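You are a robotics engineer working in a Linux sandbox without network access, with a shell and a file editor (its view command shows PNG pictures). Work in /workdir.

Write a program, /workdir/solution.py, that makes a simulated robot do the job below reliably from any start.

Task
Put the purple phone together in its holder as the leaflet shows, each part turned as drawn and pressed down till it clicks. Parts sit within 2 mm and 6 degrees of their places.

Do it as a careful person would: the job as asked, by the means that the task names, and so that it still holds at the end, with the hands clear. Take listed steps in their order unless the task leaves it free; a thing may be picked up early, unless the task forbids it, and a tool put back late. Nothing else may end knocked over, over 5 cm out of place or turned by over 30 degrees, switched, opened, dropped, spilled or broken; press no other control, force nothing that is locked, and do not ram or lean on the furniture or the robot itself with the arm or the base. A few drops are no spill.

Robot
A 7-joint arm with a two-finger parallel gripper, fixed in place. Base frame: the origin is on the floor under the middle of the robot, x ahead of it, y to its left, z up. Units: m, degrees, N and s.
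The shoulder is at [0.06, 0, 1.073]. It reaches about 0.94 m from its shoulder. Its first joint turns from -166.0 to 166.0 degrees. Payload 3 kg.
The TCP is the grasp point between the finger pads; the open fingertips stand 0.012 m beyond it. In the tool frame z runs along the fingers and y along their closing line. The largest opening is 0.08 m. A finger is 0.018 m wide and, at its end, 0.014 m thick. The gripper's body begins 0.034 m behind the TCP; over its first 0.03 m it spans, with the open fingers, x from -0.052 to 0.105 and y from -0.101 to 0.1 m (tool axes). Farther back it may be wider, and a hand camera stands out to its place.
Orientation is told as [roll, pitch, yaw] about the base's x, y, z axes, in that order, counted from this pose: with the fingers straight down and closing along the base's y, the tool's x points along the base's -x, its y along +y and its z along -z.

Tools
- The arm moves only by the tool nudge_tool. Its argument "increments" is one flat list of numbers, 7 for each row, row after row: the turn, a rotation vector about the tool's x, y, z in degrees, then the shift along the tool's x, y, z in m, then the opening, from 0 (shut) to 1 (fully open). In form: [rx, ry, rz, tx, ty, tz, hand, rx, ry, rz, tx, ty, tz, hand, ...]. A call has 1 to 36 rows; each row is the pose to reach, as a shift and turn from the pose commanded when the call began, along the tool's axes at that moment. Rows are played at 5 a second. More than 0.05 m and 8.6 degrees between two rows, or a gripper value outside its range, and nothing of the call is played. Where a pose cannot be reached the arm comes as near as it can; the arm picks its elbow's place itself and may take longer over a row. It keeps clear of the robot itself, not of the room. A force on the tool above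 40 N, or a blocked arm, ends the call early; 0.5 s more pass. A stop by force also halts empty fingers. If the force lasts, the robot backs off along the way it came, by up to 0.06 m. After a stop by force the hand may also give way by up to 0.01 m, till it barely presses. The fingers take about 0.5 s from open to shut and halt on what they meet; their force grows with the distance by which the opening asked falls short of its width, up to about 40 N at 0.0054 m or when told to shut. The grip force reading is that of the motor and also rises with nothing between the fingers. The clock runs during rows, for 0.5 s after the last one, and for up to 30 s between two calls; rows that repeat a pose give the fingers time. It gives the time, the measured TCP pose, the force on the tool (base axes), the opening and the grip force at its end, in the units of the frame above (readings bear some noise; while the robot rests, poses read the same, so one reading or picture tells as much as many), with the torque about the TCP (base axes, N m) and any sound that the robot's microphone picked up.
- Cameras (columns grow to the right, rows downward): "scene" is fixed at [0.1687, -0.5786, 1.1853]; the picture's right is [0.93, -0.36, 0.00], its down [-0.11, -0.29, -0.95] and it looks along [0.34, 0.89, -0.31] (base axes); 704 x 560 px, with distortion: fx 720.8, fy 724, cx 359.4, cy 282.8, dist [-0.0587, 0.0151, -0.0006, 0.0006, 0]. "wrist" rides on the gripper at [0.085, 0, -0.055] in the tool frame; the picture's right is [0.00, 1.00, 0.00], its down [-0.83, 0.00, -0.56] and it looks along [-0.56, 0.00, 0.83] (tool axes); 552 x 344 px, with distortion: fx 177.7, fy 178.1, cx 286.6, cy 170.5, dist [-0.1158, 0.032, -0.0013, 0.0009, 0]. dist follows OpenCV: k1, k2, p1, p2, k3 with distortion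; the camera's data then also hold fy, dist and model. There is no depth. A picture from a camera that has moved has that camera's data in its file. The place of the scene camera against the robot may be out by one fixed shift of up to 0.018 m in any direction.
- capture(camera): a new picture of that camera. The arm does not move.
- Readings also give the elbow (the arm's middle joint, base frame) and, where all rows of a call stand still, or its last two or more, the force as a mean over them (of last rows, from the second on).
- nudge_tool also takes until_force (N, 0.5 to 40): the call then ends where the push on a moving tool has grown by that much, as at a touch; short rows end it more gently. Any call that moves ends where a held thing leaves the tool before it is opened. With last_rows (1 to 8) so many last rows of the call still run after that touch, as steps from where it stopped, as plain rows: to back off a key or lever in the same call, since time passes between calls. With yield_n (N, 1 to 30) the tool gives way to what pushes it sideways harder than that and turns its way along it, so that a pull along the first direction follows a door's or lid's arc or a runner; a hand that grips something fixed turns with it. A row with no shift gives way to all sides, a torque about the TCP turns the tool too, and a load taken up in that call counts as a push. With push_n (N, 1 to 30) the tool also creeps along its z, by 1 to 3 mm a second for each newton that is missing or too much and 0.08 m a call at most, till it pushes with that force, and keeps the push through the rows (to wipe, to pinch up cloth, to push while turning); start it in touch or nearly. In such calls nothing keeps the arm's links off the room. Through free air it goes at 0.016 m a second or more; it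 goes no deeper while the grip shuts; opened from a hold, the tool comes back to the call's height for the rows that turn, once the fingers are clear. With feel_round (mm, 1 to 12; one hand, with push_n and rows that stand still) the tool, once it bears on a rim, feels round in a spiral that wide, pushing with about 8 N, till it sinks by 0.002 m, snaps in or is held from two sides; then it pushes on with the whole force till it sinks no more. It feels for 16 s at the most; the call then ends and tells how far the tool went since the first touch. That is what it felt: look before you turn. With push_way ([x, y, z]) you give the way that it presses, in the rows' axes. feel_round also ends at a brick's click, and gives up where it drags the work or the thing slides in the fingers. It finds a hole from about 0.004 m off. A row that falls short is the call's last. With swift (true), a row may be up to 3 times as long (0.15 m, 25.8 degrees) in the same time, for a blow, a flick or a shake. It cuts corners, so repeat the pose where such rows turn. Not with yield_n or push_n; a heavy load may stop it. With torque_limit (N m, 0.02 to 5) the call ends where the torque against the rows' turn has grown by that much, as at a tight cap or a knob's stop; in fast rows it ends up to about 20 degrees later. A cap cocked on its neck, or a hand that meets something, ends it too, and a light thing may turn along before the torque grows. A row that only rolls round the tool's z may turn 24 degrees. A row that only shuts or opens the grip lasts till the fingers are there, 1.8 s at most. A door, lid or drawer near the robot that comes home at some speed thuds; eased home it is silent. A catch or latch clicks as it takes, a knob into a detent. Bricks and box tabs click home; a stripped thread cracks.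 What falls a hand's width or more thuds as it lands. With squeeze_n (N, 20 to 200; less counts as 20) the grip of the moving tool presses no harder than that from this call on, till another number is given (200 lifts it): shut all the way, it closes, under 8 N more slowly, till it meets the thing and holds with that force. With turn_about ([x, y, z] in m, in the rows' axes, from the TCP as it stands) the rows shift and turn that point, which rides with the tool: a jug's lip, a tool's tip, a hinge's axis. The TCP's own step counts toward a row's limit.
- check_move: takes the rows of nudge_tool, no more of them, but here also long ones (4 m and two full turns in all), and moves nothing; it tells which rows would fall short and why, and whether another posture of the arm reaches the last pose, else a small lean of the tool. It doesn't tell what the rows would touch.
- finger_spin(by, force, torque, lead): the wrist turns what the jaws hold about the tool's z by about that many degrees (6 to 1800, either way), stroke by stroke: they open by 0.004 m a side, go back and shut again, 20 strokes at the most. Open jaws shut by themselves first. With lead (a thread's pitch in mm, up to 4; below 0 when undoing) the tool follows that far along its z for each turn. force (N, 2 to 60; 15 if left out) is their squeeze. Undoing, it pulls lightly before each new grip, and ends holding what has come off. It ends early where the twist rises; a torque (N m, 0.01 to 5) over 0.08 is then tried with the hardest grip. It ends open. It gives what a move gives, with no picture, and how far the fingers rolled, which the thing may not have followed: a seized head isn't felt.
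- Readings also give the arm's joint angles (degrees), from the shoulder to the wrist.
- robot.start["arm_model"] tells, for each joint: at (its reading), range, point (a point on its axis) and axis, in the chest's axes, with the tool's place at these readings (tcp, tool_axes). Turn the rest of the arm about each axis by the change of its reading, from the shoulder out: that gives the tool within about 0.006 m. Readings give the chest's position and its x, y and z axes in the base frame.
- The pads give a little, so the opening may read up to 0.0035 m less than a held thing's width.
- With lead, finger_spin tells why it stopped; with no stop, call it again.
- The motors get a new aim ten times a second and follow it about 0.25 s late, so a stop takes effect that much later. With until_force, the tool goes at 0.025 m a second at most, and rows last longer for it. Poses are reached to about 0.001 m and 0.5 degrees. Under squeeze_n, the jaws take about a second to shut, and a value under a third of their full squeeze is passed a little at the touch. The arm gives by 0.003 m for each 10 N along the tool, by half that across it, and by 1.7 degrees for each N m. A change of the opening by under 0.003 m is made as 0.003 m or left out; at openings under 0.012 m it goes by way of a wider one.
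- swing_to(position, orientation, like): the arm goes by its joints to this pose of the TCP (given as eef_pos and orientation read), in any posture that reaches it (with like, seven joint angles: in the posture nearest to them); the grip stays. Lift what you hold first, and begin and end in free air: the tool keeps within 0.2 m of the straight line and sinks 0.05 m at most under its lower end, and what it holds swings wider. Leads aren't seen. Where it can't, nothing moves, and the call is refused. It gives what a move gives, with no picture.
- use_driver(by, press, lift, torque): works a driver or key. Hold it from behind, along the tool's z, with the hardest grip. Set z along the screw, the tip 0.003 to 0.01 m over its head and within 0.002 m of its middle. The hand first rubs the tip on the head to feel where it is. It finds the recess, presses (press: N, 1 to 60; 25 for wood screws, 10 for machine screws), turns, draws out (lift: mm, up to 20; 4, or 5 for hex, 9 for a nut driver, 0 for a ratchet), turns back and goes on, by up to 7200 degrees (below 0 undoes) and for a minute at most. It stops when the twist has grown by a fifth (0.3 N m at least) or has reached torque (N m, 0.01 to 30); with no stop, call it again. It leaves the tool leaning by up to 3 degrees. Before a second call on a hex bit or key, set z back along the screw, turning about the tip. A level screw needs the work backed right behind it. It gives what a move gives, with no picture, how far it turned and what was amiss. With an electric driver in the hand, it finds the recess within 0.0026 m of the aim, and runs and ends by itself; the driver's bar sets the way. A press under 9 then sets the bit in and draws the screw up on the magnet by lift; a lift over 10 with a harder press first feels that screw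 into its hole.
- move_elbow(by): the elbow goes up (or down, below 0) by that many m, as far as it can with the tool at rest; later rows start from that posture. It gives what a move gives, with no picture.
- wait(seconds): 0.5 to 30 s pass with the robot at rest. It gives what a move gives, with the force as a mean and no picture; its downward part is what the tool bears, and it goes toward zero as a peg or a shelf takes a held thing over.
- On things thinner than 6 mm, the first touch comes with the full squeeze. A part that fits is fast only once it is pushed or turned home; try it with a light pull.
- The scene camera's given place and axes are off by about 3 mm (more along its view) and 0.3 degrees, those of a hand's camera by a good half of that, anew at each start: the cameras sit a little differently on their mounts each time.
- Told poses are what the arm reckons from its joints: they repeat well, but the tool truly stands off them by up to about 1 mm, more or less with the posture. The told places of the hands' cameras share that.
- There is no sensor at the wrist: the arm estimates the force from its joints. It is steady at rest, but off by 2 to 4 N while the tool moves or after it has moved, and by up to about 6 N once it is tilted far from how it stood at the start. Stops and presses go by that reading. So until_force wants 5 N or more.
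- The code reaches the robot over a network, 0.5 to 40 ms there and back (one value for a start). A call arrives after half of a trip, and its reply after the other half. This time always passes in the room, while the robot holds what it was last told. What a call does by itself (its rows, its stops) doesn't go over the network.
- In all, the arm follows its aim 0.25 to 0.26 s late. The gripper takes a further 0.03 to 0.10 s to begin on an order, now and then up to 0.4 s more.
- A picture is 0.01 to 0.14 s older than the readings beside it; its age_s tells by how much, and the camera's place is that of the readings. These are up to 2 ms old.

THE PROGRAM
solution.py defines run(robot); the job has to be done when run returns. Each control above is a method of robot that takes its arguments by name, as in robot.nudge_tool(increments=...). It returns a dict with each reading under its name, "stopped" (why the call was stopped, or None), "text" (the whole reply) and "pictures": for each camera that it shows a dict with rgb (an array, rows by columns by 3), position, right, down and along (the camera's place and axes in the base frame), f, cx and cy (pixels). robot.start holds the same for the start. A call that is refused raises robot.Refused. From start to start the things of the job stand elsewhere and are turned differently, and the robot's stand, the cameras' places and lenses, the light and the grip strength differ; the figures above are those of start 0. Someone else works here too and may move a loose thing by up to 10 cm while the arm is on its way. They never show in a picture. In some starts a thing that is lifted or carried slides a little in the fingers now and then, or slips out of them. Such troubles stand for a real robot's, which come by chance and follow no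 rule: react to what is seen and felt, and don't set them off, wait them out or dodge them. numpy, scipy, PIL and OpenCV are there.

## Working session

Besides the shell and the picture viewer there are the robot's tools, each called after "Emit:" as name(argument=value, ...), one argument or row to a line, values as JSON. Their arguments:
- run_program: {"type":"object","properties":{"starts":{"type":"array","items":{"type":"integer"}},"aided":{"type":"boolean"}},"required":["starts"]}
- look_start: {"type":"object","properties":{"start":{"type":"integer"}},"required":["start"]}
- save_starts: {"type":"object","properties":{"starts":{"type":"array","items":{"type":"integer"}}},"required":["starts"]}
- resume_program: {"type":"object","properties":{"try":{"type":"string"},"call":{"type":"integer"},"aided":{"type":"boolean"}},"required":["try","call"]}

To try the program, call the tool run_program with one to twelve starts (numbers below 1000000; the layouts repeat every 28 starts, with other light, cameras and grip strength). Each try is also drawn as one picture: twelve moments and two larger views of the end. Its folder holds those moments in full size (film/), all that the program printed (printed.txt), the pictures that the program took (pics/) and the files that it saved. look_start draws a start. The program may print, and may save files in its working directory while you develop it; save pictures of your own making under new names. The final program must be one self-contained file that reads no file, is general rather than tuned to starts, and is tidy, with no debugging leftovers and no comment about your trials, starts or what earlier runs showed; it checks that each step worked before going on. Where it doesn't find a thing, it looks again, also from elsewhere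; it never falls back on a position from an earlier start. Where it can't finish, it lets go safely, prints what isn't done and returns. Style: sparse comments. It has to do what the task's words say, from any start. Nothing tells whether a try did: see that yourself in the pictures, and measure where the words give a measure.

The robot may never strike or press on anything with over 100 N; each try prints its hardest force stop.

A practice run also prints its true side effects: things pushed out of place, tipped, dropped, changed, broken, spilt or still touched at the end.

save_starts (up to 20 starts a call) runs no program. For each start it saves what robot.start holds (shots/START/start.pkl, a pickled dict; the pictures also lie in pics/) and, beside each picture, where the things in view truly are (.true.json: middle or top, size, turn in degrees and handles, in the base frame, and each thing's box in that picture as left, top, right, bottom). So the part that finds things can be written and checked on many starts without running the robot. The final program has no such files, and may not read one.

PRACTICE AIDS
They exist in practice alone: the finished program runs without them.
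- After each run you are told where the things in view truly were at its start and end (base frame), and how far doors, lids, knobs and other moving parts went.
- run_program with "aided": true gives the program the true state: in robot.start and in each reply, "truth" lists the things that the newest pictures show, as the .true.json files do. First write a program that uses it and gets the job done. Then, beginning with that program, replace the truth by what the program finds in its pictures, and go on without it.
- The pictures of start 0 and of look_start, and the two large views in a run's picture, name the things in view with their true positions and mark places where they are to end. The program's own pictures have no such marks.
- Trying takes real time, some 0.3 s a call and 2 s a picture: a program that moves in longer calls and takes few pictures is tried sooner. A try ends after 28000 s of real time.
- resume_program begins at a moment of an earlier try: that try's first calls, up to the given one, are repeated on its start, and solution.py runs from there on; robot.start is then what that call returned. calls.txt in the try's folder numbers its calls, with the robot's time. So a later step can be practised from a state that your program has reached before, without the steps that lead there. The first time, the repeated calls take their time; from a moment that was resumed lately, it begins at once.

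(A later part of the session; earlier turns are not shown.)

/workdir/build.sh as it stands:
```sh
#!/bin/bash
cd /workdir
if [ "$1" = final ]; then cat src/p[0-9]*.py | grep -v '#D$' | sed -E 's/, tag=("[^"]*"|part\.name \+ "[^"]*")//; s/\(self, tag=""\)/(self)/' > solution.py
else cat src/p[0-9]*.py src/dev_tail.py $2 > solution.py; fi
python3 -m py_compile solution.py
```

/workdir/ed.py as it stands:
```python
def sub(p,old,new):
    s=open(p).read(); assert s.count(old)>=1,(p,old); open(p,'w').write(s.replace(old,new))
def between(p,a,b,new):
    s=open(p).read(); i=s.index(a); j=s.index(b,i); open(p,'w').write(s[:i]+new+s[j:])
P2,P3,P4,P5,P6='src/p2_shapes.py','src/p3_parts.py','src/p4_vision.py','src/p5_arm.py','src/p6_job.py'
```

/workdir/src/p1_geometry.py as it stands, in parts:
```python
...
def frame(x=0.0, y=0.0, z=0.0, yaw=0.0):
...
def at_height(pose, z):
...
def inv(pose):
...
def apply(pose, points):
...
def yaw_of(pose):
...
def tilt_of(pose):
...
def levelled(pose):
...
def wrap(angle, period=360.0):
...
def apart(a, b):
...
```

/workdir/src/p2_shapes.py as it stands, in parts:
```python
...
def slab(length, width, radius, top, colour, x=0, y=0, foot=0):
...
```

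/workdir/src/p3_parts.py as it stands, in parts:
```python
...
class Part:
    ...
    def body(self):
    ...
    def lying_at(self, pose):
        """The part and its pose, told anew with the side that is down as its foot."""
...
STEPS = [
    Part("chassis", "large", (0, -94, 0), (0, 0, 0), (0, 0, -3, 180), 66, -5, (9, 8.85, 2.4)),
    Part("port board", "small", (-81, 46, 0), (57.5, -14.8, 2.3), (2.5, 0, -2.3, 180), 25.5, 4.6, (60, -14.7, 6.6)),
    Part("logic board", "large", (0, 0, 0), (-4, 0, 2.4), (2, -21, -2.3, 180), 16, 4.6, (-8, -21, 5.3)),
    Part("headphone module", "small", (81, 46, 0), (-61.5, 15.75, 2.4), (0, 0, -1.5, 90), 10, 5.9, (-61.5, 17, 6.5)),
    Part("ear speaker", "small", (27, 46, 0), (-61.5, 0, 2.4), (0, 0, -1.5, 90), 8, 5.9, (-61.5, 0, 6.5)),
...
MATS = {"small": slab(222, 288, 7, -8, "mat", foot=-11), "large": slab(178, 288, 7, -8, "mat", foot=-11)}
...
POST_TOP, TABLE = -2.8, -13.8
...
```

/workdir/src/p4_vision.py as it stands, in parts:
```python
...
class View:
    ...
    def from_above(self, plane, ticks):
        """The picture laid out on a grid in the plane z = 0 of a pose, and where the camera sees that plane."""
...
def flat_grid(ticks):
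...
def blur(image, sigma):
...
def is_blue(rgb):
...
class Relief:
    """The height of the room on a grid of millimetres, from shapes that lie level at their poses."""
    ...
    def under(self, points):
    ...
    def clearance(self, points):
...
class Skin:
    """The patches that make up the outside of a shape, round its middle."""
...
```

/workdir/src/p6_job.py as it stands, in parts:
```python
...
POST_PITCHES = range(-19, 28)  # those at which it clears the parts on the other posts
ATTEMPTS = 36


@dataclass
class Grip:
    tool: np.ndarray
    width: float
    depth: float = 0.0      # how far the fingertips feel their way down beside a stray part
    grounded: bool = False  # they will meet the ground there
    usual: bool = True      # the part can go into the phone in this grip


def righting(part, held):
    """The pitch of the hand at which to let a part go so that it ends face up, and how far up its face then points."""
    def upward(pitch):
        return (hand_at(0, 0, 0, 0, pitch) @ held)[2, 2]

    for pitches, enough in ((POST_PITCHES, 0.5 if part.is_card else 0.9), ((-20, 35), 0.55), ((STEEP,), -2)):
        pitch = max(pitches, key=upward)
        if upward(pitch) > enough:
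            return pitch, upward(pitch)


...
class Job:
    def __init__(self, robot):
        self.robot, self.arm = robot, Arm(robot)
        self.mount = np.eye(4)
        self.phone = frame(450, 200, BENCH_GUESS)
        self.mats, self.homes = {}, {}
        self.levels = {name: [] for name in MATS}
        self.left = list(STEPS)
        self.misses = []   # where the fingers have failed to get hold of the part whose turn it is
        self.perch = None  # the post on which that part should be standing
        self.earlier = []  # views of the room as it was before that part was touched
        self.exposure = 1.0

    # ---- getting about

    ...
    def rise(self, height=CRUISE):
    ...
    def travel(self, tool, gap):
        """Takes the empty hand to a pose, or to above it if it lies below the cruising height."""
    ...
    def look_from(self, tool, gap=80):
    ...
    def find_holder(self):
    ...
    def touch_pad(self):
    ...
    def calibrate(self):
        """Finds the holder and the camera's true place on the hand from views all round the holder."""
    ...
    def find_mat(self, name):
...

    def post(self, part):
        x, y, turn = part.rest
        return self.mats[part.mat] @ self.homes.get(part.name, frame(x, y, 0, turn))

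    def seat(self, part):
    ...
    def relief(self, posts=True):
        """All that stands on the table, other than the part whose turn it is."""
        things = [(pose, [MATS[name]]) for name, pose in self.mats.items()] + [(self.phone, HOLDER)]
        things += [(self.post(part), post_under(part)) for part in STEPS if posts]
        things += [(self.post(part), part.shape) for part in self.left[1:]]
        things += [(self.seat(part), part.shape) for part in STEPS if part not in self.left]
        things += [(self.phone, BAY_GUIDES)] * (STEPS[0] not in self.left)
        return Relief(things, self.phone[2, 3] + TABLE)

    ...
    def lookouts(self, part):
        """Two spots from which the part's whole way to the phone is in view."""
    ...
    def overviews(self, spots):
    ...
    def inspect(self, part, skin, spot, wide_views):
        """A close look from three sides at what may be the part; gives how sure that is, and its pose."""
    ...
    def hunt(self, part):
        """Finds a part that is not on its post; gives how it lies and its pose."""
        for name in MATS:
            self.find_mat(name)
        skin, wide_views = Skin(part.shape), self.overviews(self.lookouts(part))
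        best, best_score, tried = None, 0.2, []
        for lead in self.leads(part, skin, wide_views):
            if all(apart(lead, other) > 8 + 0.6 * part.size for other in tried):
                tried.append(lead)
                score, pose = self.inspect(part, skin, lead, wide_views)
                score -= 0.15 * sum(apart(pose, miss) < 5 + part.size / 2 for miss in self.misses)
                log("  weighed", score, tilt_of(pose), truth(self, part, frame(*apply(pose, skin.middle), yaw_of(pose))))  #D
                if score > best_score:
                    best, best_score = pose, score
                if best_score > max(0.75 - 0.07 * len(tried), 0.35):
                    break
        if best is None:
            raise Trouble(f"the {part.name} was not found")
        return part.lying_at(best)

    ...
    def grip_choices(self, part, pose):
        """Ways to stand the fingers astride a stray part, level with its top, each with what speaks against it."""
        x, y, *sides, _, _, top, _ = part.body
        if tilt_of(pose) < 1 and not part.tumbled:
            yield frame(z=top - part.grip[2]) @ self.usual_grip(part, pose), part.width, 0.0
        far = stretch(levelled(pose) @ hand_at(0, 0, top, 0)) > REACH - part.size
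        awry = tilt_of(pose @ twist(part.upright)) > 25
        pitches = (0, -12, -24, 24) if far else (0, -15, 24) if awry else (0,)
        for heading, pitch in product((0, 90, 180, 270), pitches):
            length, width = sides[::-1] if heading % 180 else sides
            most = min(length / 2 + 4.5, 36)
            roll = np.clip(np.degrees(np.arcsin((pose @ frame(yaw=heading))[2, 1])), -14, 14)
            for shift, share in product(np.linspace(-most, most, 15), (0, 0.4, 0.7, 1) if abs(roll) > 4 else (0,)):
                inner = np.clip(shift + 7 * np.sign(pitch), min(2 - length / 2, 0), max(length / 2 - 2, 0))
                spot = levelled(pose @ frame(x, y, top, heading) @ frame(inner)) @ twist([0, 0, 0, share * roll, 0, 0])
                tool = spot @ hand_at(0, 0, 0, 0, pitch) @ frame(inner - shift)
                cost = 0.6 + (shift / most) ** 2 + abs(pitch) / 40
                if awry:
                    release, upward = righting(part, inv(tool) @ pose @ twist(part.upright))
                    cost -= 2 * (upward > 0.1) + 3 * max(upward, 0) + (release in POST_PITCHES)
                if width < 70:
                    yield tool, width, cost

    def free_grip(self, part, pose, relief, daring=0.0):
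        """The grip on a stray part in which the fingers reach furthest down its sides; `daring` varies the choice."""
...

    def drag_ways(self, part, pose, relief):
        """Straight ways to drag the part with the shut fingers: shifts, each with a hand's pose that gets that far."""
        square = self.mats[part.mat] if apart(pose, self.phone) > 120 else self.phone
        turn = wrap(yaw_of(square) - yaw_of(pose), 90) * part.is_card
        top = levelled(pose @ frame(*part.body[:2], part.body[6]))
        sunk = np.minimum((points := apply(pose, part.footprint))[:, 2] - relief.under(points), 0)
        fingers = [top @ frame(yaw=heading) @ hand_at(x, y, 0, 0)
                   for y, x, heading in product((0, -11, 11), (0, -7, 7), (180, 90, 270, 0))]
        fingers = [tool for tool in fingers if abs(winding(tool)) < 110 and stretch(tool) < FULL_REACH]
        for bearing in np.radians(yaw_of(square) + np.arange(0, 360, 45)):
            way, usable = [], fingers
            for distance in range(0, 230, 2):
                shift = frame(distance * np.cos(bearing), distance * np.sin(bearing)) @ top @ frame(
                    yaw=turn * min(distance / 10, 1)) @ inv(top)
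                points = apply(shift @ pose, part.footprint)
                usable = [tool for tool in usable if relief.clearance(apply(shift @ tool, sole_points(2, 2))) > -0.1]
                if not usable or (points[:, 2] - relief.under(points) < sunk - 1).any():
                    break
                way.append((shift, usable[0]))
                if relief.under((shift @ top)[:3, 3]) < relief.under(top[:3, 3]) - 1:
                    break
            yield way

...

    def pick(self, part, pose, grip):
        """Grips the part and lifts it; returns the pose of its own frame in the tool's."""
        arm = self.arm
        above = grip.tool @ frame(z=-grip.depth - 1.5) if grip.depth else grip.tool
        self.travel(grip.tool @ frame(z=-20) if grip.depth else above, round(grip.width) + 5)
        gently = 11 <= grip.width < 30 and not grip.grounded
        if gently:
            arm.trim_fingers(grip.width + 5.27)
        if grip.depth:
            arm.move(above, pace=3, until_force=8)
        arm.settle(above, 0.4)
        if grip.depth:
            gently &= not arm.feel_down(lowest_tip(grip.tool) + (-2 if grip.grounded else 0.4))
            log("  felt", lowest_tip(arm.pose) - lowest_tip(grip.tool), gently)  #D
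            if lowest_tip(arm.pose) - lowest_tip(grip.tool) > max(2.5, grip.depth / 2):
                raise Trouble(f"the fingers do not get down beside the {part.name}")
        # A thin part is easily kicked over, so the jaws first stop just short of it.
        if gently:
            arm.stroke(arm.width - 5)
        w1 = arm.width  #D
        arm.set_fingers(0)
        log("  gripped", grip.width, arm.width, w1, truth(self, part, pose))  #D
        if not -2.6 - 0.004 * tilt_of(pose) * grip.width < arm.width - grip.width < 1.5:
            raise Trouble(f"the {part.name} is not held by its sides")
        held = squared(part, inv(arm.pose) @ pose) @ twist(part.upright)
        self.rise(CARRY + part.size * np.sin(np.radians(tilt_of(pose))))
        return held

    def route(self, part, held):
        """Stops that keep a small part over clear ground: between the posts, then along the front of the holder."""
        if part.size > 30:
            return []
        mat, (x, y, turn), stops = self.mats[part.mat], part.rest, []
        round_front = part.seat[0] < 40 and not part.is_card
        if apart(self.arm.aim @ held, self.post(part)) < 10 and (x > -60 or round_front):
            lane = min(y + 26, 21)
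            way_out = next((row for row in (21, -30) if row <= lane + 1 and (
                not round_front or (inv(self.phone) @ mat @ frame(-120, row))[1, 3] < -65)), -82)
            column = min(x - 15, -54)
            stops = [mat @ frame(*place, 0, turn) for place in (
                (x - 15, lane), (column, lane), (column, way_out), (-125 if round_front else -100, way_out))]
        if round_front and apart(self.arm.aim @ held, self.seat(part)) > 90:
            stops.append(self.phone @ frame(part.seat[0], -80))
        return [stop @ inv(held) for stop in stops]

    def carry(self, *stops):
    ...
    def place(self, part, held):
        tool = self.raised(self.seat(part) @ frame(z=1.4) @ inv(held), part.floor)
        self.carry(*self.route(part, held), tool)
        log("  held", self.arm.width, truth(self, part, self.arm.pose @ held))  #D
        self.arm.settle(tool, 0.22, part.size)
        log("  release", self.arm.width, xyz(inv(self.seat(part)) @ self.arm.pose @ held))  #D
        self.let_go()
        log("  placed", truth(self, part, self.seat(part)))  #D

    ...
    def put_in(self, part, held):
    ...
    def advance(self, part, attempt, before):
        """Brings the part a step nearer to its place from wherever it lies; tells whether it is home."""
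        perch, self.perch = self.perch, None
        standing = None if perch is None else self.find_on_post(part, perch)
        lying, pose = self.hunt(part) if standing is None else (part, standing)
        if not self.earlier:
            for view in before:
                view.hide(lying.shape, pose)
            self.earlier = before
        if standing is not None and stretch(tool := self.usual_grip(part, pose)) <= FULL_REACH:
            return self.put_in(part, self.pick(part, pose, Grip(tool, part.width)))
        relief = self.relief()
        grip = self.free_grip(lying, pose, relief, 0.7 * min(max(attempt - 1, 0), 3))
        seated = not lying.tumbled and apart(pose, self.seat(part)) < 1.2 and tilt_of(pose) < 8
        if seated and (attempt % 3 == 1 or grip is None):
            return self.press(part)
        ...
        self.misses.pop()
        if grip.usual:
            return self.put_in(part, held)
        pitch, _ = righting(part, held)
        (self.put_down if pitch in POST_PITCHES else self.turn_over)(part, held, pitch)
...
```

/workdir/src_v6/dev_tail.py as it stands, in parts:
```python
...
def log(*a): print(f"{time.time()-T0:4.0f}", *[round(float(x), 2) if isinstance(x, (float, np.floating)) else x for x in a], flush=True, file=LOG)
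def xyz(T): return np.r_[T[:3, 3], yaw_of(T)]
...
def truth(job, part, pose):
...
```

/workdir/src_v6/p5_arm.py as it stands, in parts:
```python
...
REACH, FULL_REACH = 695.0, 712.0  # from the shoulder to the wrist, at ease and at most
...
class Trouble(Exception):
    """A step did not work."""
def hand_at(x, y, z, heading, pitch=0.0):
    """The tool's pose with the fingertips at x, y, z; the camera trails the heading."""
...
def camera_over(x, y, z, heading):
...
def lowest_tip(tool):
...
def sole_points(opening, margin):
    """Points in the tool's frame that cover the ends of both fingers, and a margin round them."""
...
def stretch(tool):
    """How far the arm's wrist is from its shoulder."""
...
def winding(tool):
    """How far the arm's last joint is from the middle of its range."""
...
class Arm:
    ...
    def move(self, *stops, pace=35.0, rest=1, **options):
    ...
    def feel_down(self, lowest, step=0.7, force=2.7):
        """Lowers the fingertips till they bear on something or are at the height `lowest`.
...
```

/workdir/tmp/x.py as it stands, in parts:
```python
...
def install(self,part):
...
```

```bash
cd /workdir && for f in runs/0{55,48,42}*/log.txt; do grep -hE "^ *[0-9]+ small" $f | head -1 | sed -E 's/.*\] \[/[/'; done | sort -n -k1.2 | awk 'NR%2'
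```

```text
[219.7  -44.08  -2.8  -12.17] 0.57
[220.5  -42.59  -2.8  -12.09] 0.52
[221.2  -25.18  -2.8    4.96] 0.52
[222.03 -25.52  -2.8    4.96] 0.53
[224.23 -65.87  -2.8    1.46] 0.59
[225.5  -26.88  -2.8   -8.67] 0.5
[228.38 -45.95  -2.8    4.52] 0.56
[235.24 -67.64  -2.8   -0.52] 0.63
[239.23 -59.1   -2.8   -6.31] 0.6
[240.79 -54.01  -2.8   -0.85] 0.59
[242.22 -57.24  -2.8   -2.38] 0.6
[243.27 -55.73  -2.8   -2.48] 0.58
[244.   -19.36  -2.8    5.35] 0.57
[250.19 -43.77  -2.8    0.11] 0.61
[250.63 -44.66  -2.8    0.13] 0.58
[254.57 -66.19  -2.8   -4.72] 0.6
[263.97 -13.31  -2.8    4.48] 0.53
[266.67 -59.12  -2.8    0.22] 0.56
```

View /workdir/tmp/sheet.png

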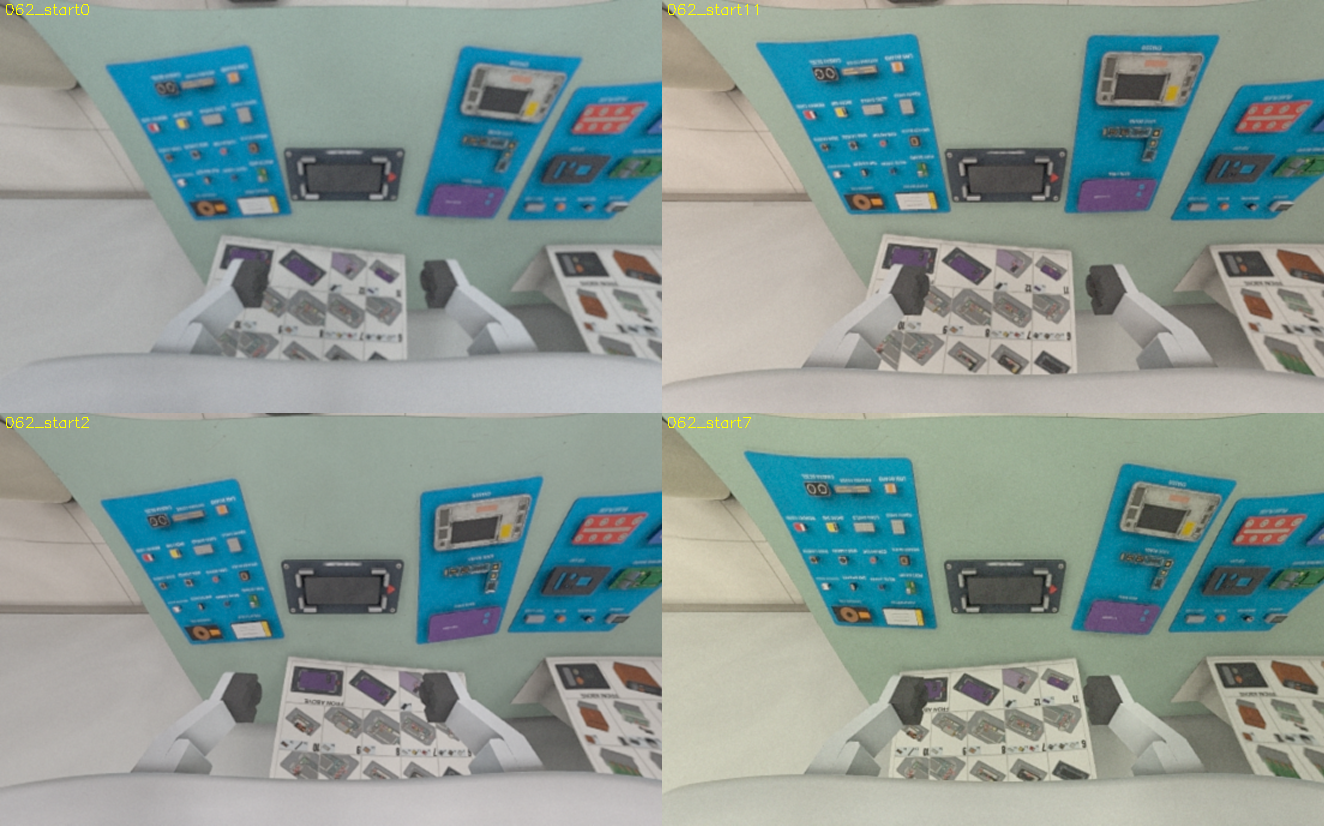

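```bash
cd /workdir && cp -r src src_v7
cat > t32.py <<'E'
from ed import *
between(P6,'    def drag_ways(','    def pick(','''    def drags(self, part, pose, relief):
        """Straight ways to drag the part under the shut fingers, as far as it has room and does not tip."""
        square = self.mats[part.mat] if pose[2, 3] > relief.table + 2 and apart(pose, self.phone) > 120 else self.phone
        top, outline = levelled(pose @ frame(*part.body[:2], part.body[6])), apply(pose, part.footprint)
        sunk, soles = np.minimum(outline[:, 2] - relief.under(outline), 0), sole_points(2, 1.5)
        for bearing in yaw_of(square) + np.arange(0, 360, 45):
            course = frame(*top[:3, 3], bearing)
            steps = np.arange(300)[:, None, None] * course[:3, 0]
            tips = relief.under(top[:3, 3] + 1.3 * course[:3, 0] + steps)[:, 0] < relief.under(top[:3, 3]) - 1
            for turn in {0, wrap(bearing - yaw_of(pose), 180) * part.is_card}:
                spin = top @ frame(yaw=turn) @ inv(top)
                moved = apply(spin, outline) + steps
                ends = tips | (moved[..., 2] - relief.under(moved) < sunk - 1).any(1)
                for ahead, aside, heading in product((0, -5, 5, -9, 9), (0, -6, 6, -11, 11), (0, 90, 180, 270)):
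                    tool = course @ hand_at(ahead, aside, 0, heading)
                    sweep = [top @ frame(yaw=-share * turn) @ inv(top) @ tool for share in (1, 0.7, 0.35, 0)]
                    if stretch(tool) < FULL_REACH and all(
                            abs(winding(hand)) < 130 and relief.clearance(apply(hand, soles)) > -0.1 for hand in sweep):
                        fingers = apply(tool, soles) + steps
                        length = np.r_[ends | (relief.under(fingers) > top[2, 3] + 0.1).any(1), True].argmax()
                        awkward = abs(ahead) + (3 * abs(aside) + 15 * bool(heading % 180)) * (0.2 + part.is_card)
                        yield Drag(sweep[0], spin, course[:3, 0], length, 32 - 2.5 * ahead, awkward)

    def choose_drag(self, part, pose, relief):
        """The shortest drag to where the part can be gripped, a card over an edge; else one towards open ground."""
        def room(drag, distance):
            middle = (drag.after(distance) @ pose)[:3, 3]
            return np.mean(relief.under(middle + flat_grid(np.arange(-24, 25, 3))) < middle[2] + 1)

        def can_grip(drag, distance):
            moved = drag.after(distance) @ pose
            moved = at_height(levelled(moved), relief.under(apply(moved, part.footprint)).max())
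            return self.free_grip(part, moved, relief) is not None

        ways = {}
        for drag in sorted(self.drags(part, pose, relief), key=lambda drag: drag.awkward):
            same_way = ways.setdefault((*drag.direction, *drag.spin[0]), [])
            same_way += [drag] * all(drag.length > other.length for other in same_way)
        plans = []
        for drag in sum(ways.values(), []):
            goals = [drag.length] if part.is_card else range(4, min(drag.length, 32), 4)
            if (goal := next((goal for goal in goals if can_grip(drag, goal)), None)) is not None:
                plans.append((goal + 4 * drag.awkward, drag, goal if part.is_card else min(goal + 8, drag.length)))
            plans += [(700 - 300 * room(drag, goal) + 3 * drag.awkward, drag, goal)
                      for goal in range(8, min(drag.length - 2, 33), 4)]
        if not plans:
            raise Trouble(f"there is no room for the fingers beside the {part.name}")
        _, drag, goal = min(plans, key=lambda plan: plan[0] + 8 * self.arm.dice.random())
        log("  drag", _, goal, yaw_of(drag.spin), drag.awkward, inv(self.phone)[:2, :3] @ drag.direction)  #D
        return drag, min(goal, drag.longest)

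    def make_room(self, part, pose, relief):
        arm, (drag, distance) = self.arm, self.choose_drag(part, pose, relief)
        self.travel(drag.tool, 0)
        arm.move(frame(z=3 + part.size * np.sin(np.radians(tilt_of(pose)))) @ drag.tool, pace=5, until_force=8)
        arm.feel_down(lowest_tip(drag.tool) - 3, step=0.5, force=1.8)
        down = at_height(arm.aim, arm.pose[2, 3] - 0.7)
        arm.move(down, drag.after(0) @ down, drag.after(distance) @ down, pace=1.2, touching=True)
        self.rise()
        log("  slid", "to", xyz(inv(self.phone) @ drag.after(distance) @ pose), truth(self, part, drag.after(distance) @ pose))  #D

''')
sub(P6,'''def righting(''','''@dataclass
class Drag:
    tool: np.ndarray        # the hand on the part
    spin: np.ndarray        # a turn on the spot, made first
    direction: np.ndarray
    length: float           # how far the way is free
    longest: float          # how far the fingers can go before they slide off the part
    awkward: float

    def after(self, distance):
        return frame(*distance * self.direction) @ self.spin


def righting(''')
sub(P6,'''    def post(self, part):''','''    def find_table_edge(self, spot):
        """Finds the table's front edge in line with a spot, where the green of its top ends."""
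        strip, ticks = self.phone @ frame((inv(self.phone) @ spot)[0, 3], -250, TABLE), np.arange(-90, 90, 0.5)
        photo, seen = self.look_from(strip @ camera_over(30, 40, 0, 180)).from_above(strip, ticks)
        counts = seen & (abs(ticks) < 35) & (blur(np.float32(is_blue(photo)), 6) < 0.02)
        green = np.ma.array(photo @ [-1, 2, -1], mask=~counts).mean(1).filled(np.nan)
        rises = np.nan_to_num(np.convolve(green, [1] * 6 + [0] + [-1] * 6, "same") / 6)[6:-6]
        log("  edge", ticks[rises.argmax() + 6] - 250, rises.max(), np.sort(rises)[-14])  #D
        if rises.max() > 8:
            self.edge = strip @ frame(0, ticks[rises.argmax() + 6])

    def post(self, part):''')
sub(P6,'''        self.exposure = 1.0
''','''        self.exposure = 1.0
        self.edge = None   # a spot on the table's front edge
''')
sub(P6,'''        return Relief(things,''','''        things += [(self.edge, [slab(900, 100, 0, -10, "", y=-50)])] * (self.edge is not None)
        return Relief(things,''')
sub(P6,'''        relief = self.relief()
        grip = self.free_grip(''','''        if part.is_card and pose[2, 3] < self.phone[2, 3] + TABLE + 1.5:
            self.find_table_edge(pose)
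        relief = self.relief()
        grip = self.free_grip(''')
sub(P6,'most = min(length / 2 + 4.5, 36)','most = min(length / 2 + (6 if part.is_card else 4.5), 36)')
sub(P6,'ATTEMPTS = 36','ATTEMPTS = 60')
E
python3 t32.py && ./build.sh dev && cat summ.py
```

```text
import sys,re,glob,numpy as np
def blocks(path):
    out=[]
    for l in open(path):
        m=re.match(r'\s*\d+ ([a-z][a-z ]+)$',l.rstrip())
        if m: out.append([m[1],[]])
        elif out: out[-1][1].append(l.rstrip()[5:].strip())
    return out
def T(l):
    m=re.search(r'T<(.*)>',l); return m[1] if m else ''
def short(lines):
    s=[]
    for l in lines:
        w=l.split()[0]
        if l.startswith('TROUBLE'):
            why=next((v for k,v in (('INJ','inj'),('left the tool','SLIP'),('no room','noroom'),('not found','notfound'),('its sides','notheld'),('force','FORCE'),('get down','nodown'),('reach','reach')) if k in l),l[8:30])
            s.append(why+('@'+re.sub(r'\.\d','',T(l)) if why in('inj','SLIP','notheld','FORCE') else ''))
        elif w=='weighed':
            t=T(l).split(); sc,tl=map(float,l.split()[1:3]); s.append(('?' if not t else '+' if np.hypot(float(t[0]),float(t[1]))<2.5 else '-')+'%.0f'%(100*sc)+('t%.0f'%tl if tl>5 else '')+('!' if t and abs(tl-int(t[4][1:]))>30 and np.hypot(float(t[0]),float(t[1]))<6 else ''))
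        elif w=='free': s.append('g'+l.split(']')[1].split()[1][:3]+('U' if l.endswith('U') else ''))
        elif w=='put': s.append('back'+l.split()[2]+'('+re.sub(r'\.\d','',T(l))+')')
        elif w=='press': s.append('CLICK' if 'True' in l else 'noclick')
        elif w in('GIVEUP','CRASH','gave'): s.append(w)
        elif 'passed its limit' in l and w=='>>': s.append('40N')
        elif w=='turned': s.append('turn'+l.split()[2]+'@'+re.sub(r'\.\d','',T(l)))
        elif w=='slid': s.append('slid@'+re.sub(r'\.\d','',T(l)))
    return ' '.join(s)
if __name__=='__main__':
    for d in sorted(glob.glob(f'runs/{sys.argv[1]}*')):
        print('==',d)
        for name,lines in blocks(d+'/log.txt'):
            if len(sys.argv)>2:
                if sys.argv[2] in name: print('\n'.join(l[:200] for l in lines if not re.match('settle|small|large|release',l))[:int(sys.argv[3]) if len(sys.argv)>3 else 2500])
            elif short(lines) not in('CLICK','noclick' if name=='chassis' else ''): print(name[:8],short(lines)[:420])
```

```bash
cd /workdir && cat > t33.py <<'E'
from ed import *
sub(P6,'''        for name in MATS:
            self.find_mat(name)
        skin, wide_views = Skin(part.shape), self.overviews(self.lookouts(part))
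        best,''','''        skin, expected, self.dragged_to = Skin(part.shape), self.dragged_to, None
        if expected is not None:
            score, pose = self.inspect(part, skin, expected, [])
            log("  weighed", score, tilt_of(pose), truth(self, part, frame(*apply(pose, skin.middle), yaw_of(pose))))  #D
            if score > 0.6:
                return part.lying_at(pose)
        for name in MATS:
            self.find_mat(name)
        wide_views = self.overviews(self.lookouts(part))
        best,''')
sub(P6,'''        self.edge = None   # a spot on the table's front edge
''','''        self.edge = None   # a spot on the table's front edge
        self.dragged_to = None
''')
sub(P6,'''pace=1.2, touching=True)
        self.rise()
''','''pace=1.2, touching=True)
        self.dragged_to = None if arm.stopped else drag.after(0.75 * distance) @ pose
        self.rise()
''')
sub(P6,'''        self.carry(*self.route(part, held), tool)
''','''        if part.is_card:
            soles = apply(tool, sole_points(self.arm.width + 5, 1))
            tool = frame(z=max(0.5 - self.relief().clearance(soles), 0)) @ tool
        self.carry(*self.route(part, held), tool)
''')
sub(P6,'''        if grip.usual:
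            return self.put_in(part, held)
''','''        seating = self.seat(part) @ inv(held)
        if grip.usual or part.is_card and tilt_of(seating) > 176 and abs(winding(seating)) < 135:
            return self.put_in(part, held)
''')
sub(P6,'round_front = part.seat[0] < 40 and not part.is_card','round_front = part.seat[0] < 40')
E
python3 t33.py
cat > x32.py <<'E'

# cards only: drop each card CYC times on its way, recover, then place
CYC=2; DROPS={}; RNG=[]
_place=Job.place
def place(self,part,held):
    if not RNG: RNG.append(np.random.default_rng(int(self.mats["small"][0,3]*1000)))
    if part.is_card and DROPS.get(part.name,0)<1:
        DROPS[part.name]=DROPS.get(part.name,0)+1
        INJECT.update(drop=RNG[0].uniform(0,.95),width=self.arm.width)
    _place(self,part,held)
Job.place=place
def xrun(s):
    s.find_holder(); s.touch_pad(); s.calibrate(); s.find_mat("small"); s.find_mat("large")
    for name in ("chassis","logic board","memory card","micro sim"):
        part=next(p for p in STEPS if p.name==name)
        s.left.remove(part); s.left.insert(0,part)
        try: s.install(part)
        except Trouble as e:
            log("  GIVEUP",e)
            if not part.is_card: return
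        s.left.remove(part)
Job.run=xrun
ATTEMPTS=24
E
cat x32.py x25.py > tmp/x.py && ./build.sh dev tmp/x.py
```

```text
(no output)
```

Emit:
run_program(
  starts=[0,1,2,3],
  aided=true,
)

```text
start 0: the program ran to its end; ended at 1981 s after 1194 calls; force stops 0; side effects: none; picture: runs/063_start0/film.png
truly, at the start (base frame, m): phone chassis middle [0.483, 0.607, 0.755], turned -93.0 degrees; logic board middle [0.577, 0.601, 0.753], turned -93.0 degrees; port board middle [0.617, 0.217, 0.753], turned -85.0 degrees; selfie camera middle [0.622, 0.163, 0.753], turned -85.0 degrees; ear speaker middle [0.626, 0.109, 0.753], turned -85.0 degrees; headphone module middle [0.63, 0.055, 0.753], turned -85.0 degrees; speaker block middle [0.567, 0.212, 0.754], turned -85.0 degrees; coin motor middle [0.572, 0.159, 0.753], turned -85.0 degrees; wide camera middle [0.576, 0.105, 0.753], turned -85.0 degrees; zoom camera middle [0.581, 0.051, 0.753], turned -85.0 degrees; square shield middle [0.515, 0.208, 0.752], turned -85.0 degrees; long shield middle [0.52, 0.154, 0.752], turned -85.0 degrees; micro sim middle [0.524, 0.101, 0.751], turned -85.0 degrees; memory card middle [0.529, 0.047, 0.751], turned -85.0 degrees; link board middle [0.464, 0.204, 0.752], turned -85.0 degrees; pouch battery middle [0.681, 0.195, 0.753], turned -85.0 degrees
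truly, at the end (base frame, m): phone chassis middle [0.625, 0.36, 0.758], turned -90.0 degrees; logic board middle [0.625, 0.364, 0.758], turned -90.0 degrees; port board middle [0.617, 0.216, 0.753], turned -85.0 degrees; selfie camera middle [0.622, 0.162, 0.753], turned -85.0 degrees; ear speaker middle [0.626, 0.108, 0.753], turned -85.0 degrees; headphone module middle [0.631, 0.055, 0.753], turned -85.0 degrees; speaker block middle [0.567, 0.212, 0.754], turned -85.0 degrees; coin motor middle [0.572, 0.158, 0.753], turned -85.0 degrees; wide camera middle [0.576, 0.104, 0.753], turned -85.0 degrees; zoom camera middle [0.581, 0.051, 0.753], turned -85.0 degrees; square shield middle [0.515, 0.208, 0.752], turned -85.0 degrees; long shield middle [0.52, 0.154, 0.752], turned -85.0 degrees; micro sim middle [0.567, 0.35, 0.74], turned -88.0 degrees; memory card middle [0.538, 0.248, 0.74], turned -89.0 degrees; link board middle [0.464, 0.203, 0.752], turned -85.0 degrees; pouch battery middle [0.681, 0.194, 0.753], turned -85.0 degrees

start 1: the program crashed; ended at 2614 s after 1418 calls; force stops 0; side effects: none; picture: runs/063_start1/film.png
truly, at the start (base frame, m): phone chassis middle [0.473, 0.525, 0.755], turned -95.0 degrees; logic board middle [0.567, 0.516, 0.753], turned -95.0 degrees; port board middle [0.652, 0.129, 0.753], turned -86.0 degrees; selfie camera middle [0.656, 0.076, 0.753], turned -86.0 degrees; ear speaker middle [0.66, 0.022, 0.753], turned -86.0 degrees; headphone module middle [0.665, -0.032, 0.753], turned -86.0 degrees; speaker block middle [0.602, 0.126, 0.754], turned -86.0 degrees; coin motor middle [0.606, 0.072, 0.753], turned -86.0 degrees; wide camera middle [0.611, 0.018, 0.753], turned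 -86.0 degrees; zoom camera middle [0.615, -0.036, 0.753], turned -86.0 degrees; square shield middle [0.55, 0.121, 0.752], turned -86.0 degrees; long shield middle [0.555, 0.068, 0.752], turned -86.0 degrees; micro sim middle [0.559, 0.014, 0.751], turned -86.0 degrees; memory card middle [0.563, -0.04, 0.751], turned -86.0 degrees; link board middle [0.499, 0.117, 0.752], turned -86.0 degrees; pouch battery middle [0.716, 0.107, 0.753], turned -86.0 degrees
truly, at the end (base frame, m): phone chassis middle [0.625, 0.31, 0.758], turned -90.0 degrees; logic board middle [0.625, 0.314, 0.758], turned -90.0 degrees; port board middle [0.652, 0.129, 0.753], turned -86.0 degrees; selfie camera middle [0.656, 0.076, 0.753], turned -86.0 degrees; ear speaker middle [0.66, 0.022, 0.753], turned -86.0 degrees; headphone module middle [0.665, -0.032, 0.753], turned -86.0 degrees; speaker block middle [0.602, 0.126, 0.754], turned -86.0 degrees; coin motor middle [0.606, 0.072, 0.753], turned -86.0 degrees; wide camera middle [0.611, 0.018, 0.753], turned -86.0 degrees; zoom camera middle [0.615, -0.036, 0.753], turned -86.0 degrees; square shield middle [0.55, 0.121, 0.752], turned -86.0 degrees; long shield middle [0.555, 0.068, 0.752], turned -86.0 degrees; micro sim middle [0.591, 0.3, 0.746], turned -88.0 degrees; memory card middle [0.573, -0.03, 0.743], turned -99.0 degrees; link board middle [0.498, 0.117, 0.752], turned -86.0 degrees; pouch battery middle [0.715, 0.109, 0.753], turned -86.0 degrees
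CRASH

start 2: the program ran to its end; ended at 2129 s after 1303 calls; force stops 1, the hardest at 40 N; side effects: none; picture: runs/063_start2/film.png
truly, at the start (base frame, m): phone chassis middle [0.065, 0.657, 0.755], turned -36.0 degrees; logic board middle [0.12, 0.733, 0.753], turned -36.0 degrees; port board middle [0.42, 0.49, 0.753], turned -40.0 degrees; selfie camera middle [0.461, 0.456, 0.753], turned -40.0 degrees; ear speaker middle [0.503, 0.422, 0.753], turned -40.0 degrees; headphone module middle [0.545, 0.387, 0.753], turned -40.0 degrees; speaker block middle [0.388, 0.452, 0.754], turned -40.0 degrees; coin motor middle [0.43, 0.417, 0.753], turned -40.0 degrees; wide camera middle [0.471, 0.383, 0.753], turned -40.0 degrees; zoom camera middle [0.513, 0.349, 0.753], turned -40.0 degrees; square shield middle [0.355, 0.412, 0.752], turned -40.0 degrees; long shield middle [0.397, 0.377, 0.752], turned -40.0 degrees; micro sim middle [0.438, 0.343, 0.751], turned -40.0 degrees; memory card middle [0.48, 0.309, 0.751], turned -40.0 degrees; link board middle [0.322, 0.372, 0.752], turned -40.0 degrees; pouch battery middle [0.48, 0.521, 0.753], turned -40.0 degrees
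truly, at the end (base frame, m): phone chassis middle [0.293, 0.591, 0.758], turned -45.0 degrees; logic board middle [0.291, 0.594, 0.758], turned -45.0 degrees; port board middle [0.421, 0.489, 0.753], turned -39.0 degrees; selfie camera middle [0.463, 0.455, 0.753], turned -39.0 degrees; ear speaker middle [0.505, 0.421, 0.753], turned -39.0 degrees; headphone module middle [0.547, 0.387, 0.753], turned -39.0 degrees; speaker block middle [0.39, 0.45, 0.754], turned -39.0 degrees; coin motor middle [0.432, 0.416, 0.753], turned -39.0 degrees; wide camera middle [0.474, 0.382, 0.753], turned -39.0 degrees; zoom camera middle [0.516, 0.348, 0.753], turned -39.0 degrees; square shield middle [0.357, 0.409, 0.752], turned -39.0 degrees; long shield middle [0.399, 0.375, 0.752], turned -39.0 degrees; micro sim middle [0.318, 0.422, 0.74], turned -43.0 degrees; memory card middle [0.287, 0.567, 0.76], turned -43.0 degrees; link board middle [0.325, 0.368, 0.752], turned -39.0 degrees; pouch battery middle [0.481, 0.52, 0.753], turned -39.0 degrees

start 3: the program ran to its end; ended at 1975 s after 1165 calls; force stops 0; side effects: none; picture: runs/063_start3/film.png
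truly, at the start (base frame, m): phone chassis middle [0.499, 0.538, 0.755], turned -88.0 degrees; logic board middle [0.593, 0.541, 0.753], turned -88.0 degrees; port board middle [0.621, 0.145, 0.753], turned -97.0 degrees; selfie camera middle [0.615, 0.092, 0.753], turned -97.0 degrees; ear speaker middle [0.609, 0.038, 0.753], turned -97.0 degrees; headphone module middle [0.603, -0.016, 0.753], turned -97.0 degrees; speaker block middle [0.572, 0.151, 0.754], turned -97.0 degrees; coin motor middle [0.565, 0.097, 0.753], turned -97.0 degrees; wide camera middle [0.559, 0.044, 0.753], turned -97.0 degrees; zoom camera middle [0.553, -0.01, 0.753], turned -97.0 degrees; square shield middle [0.52, 0.157, 0.752], turned -97.0 degrees; long shield middle [0.514, 0.103, 0.752], turned -97.0 degrees; micro sim middle [0.508, 0.05, 0.751], turned -97.0 degrees; memory card middle [0.502, -0.004, 0.751], turned -97.0 degrees; link board middle [0.468, 0.163, 0.752], turned -97.0 degrees; pouch battery middle [0.68, 0.112, 0.753], turned -97.0 degrees
truly, at the end (base frame, m): phone chassis middle [0.625, 0.309, 0.758], turned -90.0 degrees; logic board middle [0.625, 0.313, 0.758], turned -90.0 degrees; port board middle [0.621, 0.145, 0.753], turned -97.0 degrees; selfie camera middle [0.615, 0.092, 0.753], turned -97.0 degrees; ear speaker middle [0.609, 0.038, 0.753], turned -97.0 degrees; headphone module middle [0.603, -0.016, 0.753], turned -97.0 degrees; speaker block middle [0.571, 0.151, 0.754], turned -97.0 degrees; coin motor middle [0.565, 0.097, 0.753], turned -97.0 degrees; wide camera middle [0.559, 0.044, 0.753], turned -97.0 degrees; zoom camera middle [0.553, -0.01, 0.753], turned -97.0 degrees; square shield middle [0.52, 0.157, 0.752], turned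 -97.0 degrees; long shield middle [0.514, 0.103, 0.752], turned -97.0 degrees; micro sim middle [0.567, 0.224, 0.74], turned -92.0 degrees; memory card middle [0.523, 0.061, 0.743], turned 179.0 degrees; link board middle [0.468, 0.163, 0.752], turned -97.0 degrees; pouch battery middle [0.68, 0.112, 0.753], turned -97.0 degrees
```

```bash
cd /workdir && python3 summ.py 063; grep -A14 CRASH runs/063_start1/log.txt | cut -c1-200; python3 summ.py 063_start0 memory 5000
```

```text
== runs/063_start0
memory c inj@85 -86 -13 y3 t0 +201 slid@-0 1 -0 y1 t0 +200 slid@-0 0 -0 y1 t0 +200 slid@0 0 -0 y1 t0 +199 slid@-0 0 -0 y0 t0 +197 slid@-1 0 -0 y1 t0 +197 slid@-1 0 -0 y2 t0 +198 slid@-1 1 -0 y2 t0 +199 slid@-0 0 -0 y0 t0 +185 slid@-1 -0 -0 y1 t0 +202 slid@-1 1 -0 y1 t0 +197 slid@-1 -0 -0 y1 t0 +196 slid@-0 0 -0 y0 t0 +197 slid@-0 1 -0 y1 t0 +184 slid@-0 0 -0 y0 t0 +186 slid@-0 0 -0 y1 t0 +195 slid@-0 0 -0 y4 t0 +183 slid@-0 0
micro si inj@11 -65 -13 y9 t0 -0t83 +156 slid@0 -0 -0 y1 t0 +146 slid@0 -0 -0 y-0 t0 +145 slid@-0 -0 -0 y0 t0 +137 slid@1 -1 -0 y0 t0 +137 slid@0 -0 -0 y-0 t0 +134 slid@0 -1 -0 y-1 t0 +141 slid@0 -0 -0 y-0 t0 +141 slid@-0 -0 -0 y-0 t0 +139 slid@0 -0 -0 y-0 t0 +139 slid@1 -0 -0 y-1 t0 +140 slid@0 -0 -0 y-0 t0 +131 slid@0 -1 -0 y-1 t0 +133 slid@0 0 -0 y-1 t0 +135 slid@0 0 -0 y-0 t0 +136 slid@0 -0 -0 y-1 t0 +137 slid@0 -0 -0 y-0
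== runs/063_start1
chassis SLIP@-159 -111 2 y-3 t10 +203t8 g4.7 back8(0 0 3 y0 t0) noclick
memory c inj@338 -45 -11 y4 t0 +232 slid@-0 4 -0 y1 t0 +256 slid@-1 3 -0 y0 t0 +258 slid@-1 2 -0 y-1 t0 +255 slid@-0 1 -0 y-1 t0 +253 slid@-0 1 -0 y-0 t0 +251 slid@-0 0 -0 y-0 t0 +248 slid@-0 0 -0 y-0 t0 +249 slid@0 1 -0 y-0 t0 +248 slid@0 1 -0 y-1 t0 +246 slid@0 0 -0 y-1 t0 +241 slid@-0 0 -0 y-1 t0 +232 slid@-2 0 -0 y73 t0 +249 slid@-0 1 -0 y1 t0 +243 slid@-0 2 -0 y0 t0 +246 slid@-0 1 -0 y1 t0 +245 slid@-0 0 -0 y0 t0 +244 sl
1730   CRASH Traceback (most recent call last):
  File "solution.py", line 1561, in run
    try: _run(Spy(robot))
         ~~~~^^^^^^^^^^^^
  File "solution.py", line 1532, in run
    Job(robot).run()
    ~~~~~~~~~~~~~~^^
  File "solution.py", line 1580, in xrun
    try: s.install(part)
         ~~~~~~~~~^^^^^^
  File "solution.py", line 1604, in inst2
    try: _inst2(s,part)
         ~~~~~~^^^^^^^^
  File "solution.py", line 1505, in install
    if self.advance(part, attempt, before):
== runs/063_start0
search [0.  1.5 0.  0. ] 0.97
refine [ 0.17  1.4   0.66 -0.44] 0.85 T<0.3 0.3 -0.7 y1 t0>
gripped 11 9.9 11.2 T<0.3 0.3 0.9 y-0 t0>
>> INJECTED: the held thing left the tool None [] [-2.0, 0.1, 1.7] [14.5, 36.6, 19.0, 116.6, -22.6, 30.3, -40.7]
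TROUBLE INJECTED: the held thing left the tool T<85.3 -86.8 -13.9 y3 t0>
sightings [(84.0, -88.0, 0.78), (117.0, -282.0, 0.11), (13.0, -259.0, 0.1), (42.0, -273.0, 0.1), (177.0, -277.0, 0.09)] T<85.3 -86.8 -13.9 y3 t0>
reading [ 84.29 -87.12 -13.8    2.87] 0.0 R 1.01 0.97 S F 0.91 0.98 True
reading [  85.1   -86.74  -13.1  -177.57] 180.0 R 0.79 0.76 S F 0.06 0.3 True
reading [ 84.29 -87.12 -13.8    2.86] 0.0 R 0.95 0.97 S F 0.91 0.98 True
weighed 2.01 0.0 T<1.0 0.3 -0.4 y0 t0>
edge -239.5 21.07 2.79
drag 46.0 26 -0.0 5.0 [ 1. -0.]
slid to [110.29 -87.12 -13.8    2.87] T<-0.9 1.3 -0.1 y1 t0>
reading [108.5  -86.84 -13.8    3.5 ] 0.0 R 1.18 1.13 S F 0.71 0.98 True
reading [ 111.62  -86.74  -12.53 -178.19] 156.1 R 0.95 0.55 S F 0.15 0.3 False
reading [108.5  -86.84 -13.8    3.5 ] 0.0 R 1.12 1.13 S F 0.71 0.98 True
weighed 2.0 0.0 T<0.9 1.0 -0.4 y0 t0>
edge -239.5 22.56 2.6
drag 22.0 2 -3.5 5.0 [ 1. -0.]
slid to [110.5  -86.84 -13.8   -0.  ] T<-0.2 0.0 -0.1 y1 t0>
reading [110.28 -87.01 -13.75  -0.12] 0.0 R 1.16 1.1 S F 0.74 0.98 False
reading [ 111.62  -86.87  -14.59 -180.  ] 156.93 R 0.93 0.55 S F 0.07 0.3 False
reading [110.28 -87.01 -13.75  -0.12] 0.0 R 1.1 1.1 S F 0.74 0.98 False
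weighed 2.0 0.0 T<0.0 0.2 -0.5 y1 t0>
edge -239.5 22.77 2.9
drag 21.0 1 0.0 5.0 [ 1. -0.]
slid to [111.28 -87.01 -13.75  -0.12] T<0.0 0.2 -0.1 y1 t0>
reading [110.45 -87.19 -13.64   0.64] 0.0 R 1.17 1.07 S F 0.76 0.98 False
reading [ 110.93  -87.21  -14.28 -177.58] 167.34 R 0.92 0.73 S F 0.13 0.3 False
reading [110.45 -87.19 -13.64   0.64] 0.0 R 1.05 1.07 S F 0.76 0.98 False
weighed 1.99 0.0 T<0.9 0.3 -0.6 y0 t0>
edge -239.5 20.99 3.11
drag 21.0 1 0.0 5.0 [ 1. -0.]
slid to [111.45 -87.19 -13.64   0.64] T<-0.1 0.3 -0.2 y0 t0>
reading [110.99 -87.41 -13.3    1.16] 0.0 R 1.15 1.03 S F 0.79 0.98 False
reading [ 110.79  -87.62  -12.38 -179.46] 180.0 R 0.91 0.86 S F 0.19 0.3 False
reading [110.99 -87.41 -13.3    1.16] 0.0 R 1.02 1.03 S F 0.79 0.98 False
weighed 1.97 0.0 T<0.3 0.6 -0.9 y-0 t0>
edge -239.5 21.72 2.66
drag 22.0 2 -0.0 5.0 [ 1. -0.]
slid to [112.99 -87.41 -13.3    1.16] T<-1.7 0.6 -0.6 y1 t0>
reading [111.15 -87.37 -13.57   1.74] 0.0 R 1.13 1.03 S F 0.8 0.98 False
reading [111.29 -87.22 -13.93 179.48] 171.98 R 0.89 0.76 S F 0.13 0.3 False
reading [111.15 -87.37 -13.57   1.74] 0.0 R 1.02 1.03 S F 0.8 0.98 False
weighed 1.97 0.0 T<0.2 0.5 -0.7 y0 t0>
edge -239.5 24.12 2.93
drag 22.0 2 -0.0 5.0 [ 1. -0.]
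slid to [113.15 -87.37 -13.57   1.74] T<-1.8 0.6 -0.3 y2 t0>
reading [111.14 -87.69 -13.3    3.27] 0.0 R 1.12 1.03 S F 0.81 0.98 False
reading [ 110.73  -87.83  -12.43 -176.53] 180.0 R 0.88 0.86 S F 0.18 0.3 False
reading [111.14 -87.69 -13.3    3.28] 0.0 R 1.05 1.03 S F 0.81 0.98 False
weighed 1.98 0.0 T<0.2 0.8 -0.9 y1 t0>
edge -239.5 22.37 2.65
drag 22.0 2 0.0 5.0 [ 1. -0.]
slid to [113.14 -87.69 -13.3    3.27] T<-1.8 1.0 -0.6 y2 t0>
reading [111.28 -87.66 -13.64   4.52] 0.0 R 1.12 1.04 S F 0.8 0.98 False
reading [ 110.67  -87.82  -12.65 -174.14] 180.0 R 0.88 0.84 S F 0.21 0.3 False
reading [111.28 -87.66 -13.64   4.52] 0.0 R 1.04 1.04 S F 0.8 0.98 False
weighed 1.99 0.0 T<0.1 0.8 -0.6 y0 t0>
edge -239.5 20.29 2.51
drag 22.0 2 -0.0 5.0 [ 1. -0.]
slid to [113.28 -87.66 -13.64   4.52] T<-0.9 0.9 -0.2 y0 t0>
reading [111.36 -87.64 -13.29   4.44] 0.0 R 1.13 0.9 S F 0.81 0.98 False
reading [ 110.8   -87.76  -12.23 -174.94] 180.0 R 0.88 0.72 S F 0.19 0.3 False
reading [111.36 -87.64 -13.29   4.44] 0.0 R 0.91 0.9 S F 0.81 0.98 False
weighed 1.85 0.0 T<1.0 0.7 -0.9 y0 t0>
edge -239.5 21.21 2.22
drag 21.0 1 -4.44 5.0 [ 1. -0.]
slid to [112.36 -87.64 -13.29  -0.  ] T<-1.1 -0.2 -0.6 y1 t0>
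reading [111.15 -87.98 -13.61   0.46] 0.0 R 1.16 1.09 S F 0.78 0.98 False
reading [ 111.65  -87.84  -14.42 -179.54] 166.28 R 0.91 0.67 S F 0.12 0.3 False
reading [111.15 -87.98 -13.61   0.46] 0.0 R 1.09 1.09 S F 0.78 0.98 False
weighed 2.02 0.0 T<0.1 0.1 -0.6 y0 t0>
edge -239.5 22.61 3.1
drag 22.0 2 -0.0 5.0 [ 1. -0.]
slid to [113.15 -87.98 -13.61   0.46] T<-1.8 1.2 -0.3 y1 t0>
reading [111.29 -87.78 -13.22   1.38] 0.0 R 1.12 1.04 S F 0.78 0.98 False
reading [ 110.85  -87.95  -11.71 -177.28] 180.0 R 0.88 0.83 S F 0.21 0.3 False
reading [111.29 -87.78 -13.22   1.36] 0.0 R 1.02 1.04 S F 0.78 0.98 False
weighed 1.97 0.0 T<0.0 0.9 -1.0 y0 t0>
edge -239.5 21.82 2.91
drag 22.0 2 0.0 5.0 [ 1. -0.]
slid to [113.29 -87.78 -13.22   1.38] T<-1.0 -0.0 -0.7 y1 t0>
reading [111.58 -87.94 -13.28   2.58] 0.0 R 1.14 1.03 S F 0.78 0.98 False
reading [ 111.14  -88.19  -12.28 -176.86] 180.0 R 0.89 0.73 S F 0.2 0.3 False
reading [111.58 -87.94 -13.26   2.56] 0.0 R 1.01 1.03 S F 0.78 0.98 False
weighed 1.96 0.0 T<0.7 0.1 -1.0 y0 t0>
edge -239.5 22.09 2.91
drag 21.0 1 -0.0 5.0 [ 1. -0.]
slid to [112.58 -87.94 -13.28   2.58] T<-0.3 Traceback (most recent call last):
  File "/workdir/summ.py", line 34, in <module>
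    elif short(lines) not in('CLICK','noclick' if name=='chassis' else ''): print(name[:8],short(lines)[:420])
         ~~~~~^^^^^^^
  File "/workdir/summ.py", line 14, in short
    w=l.split()[0]
      ~~~~~~~~~^^^
IndexError: list index out of range
```

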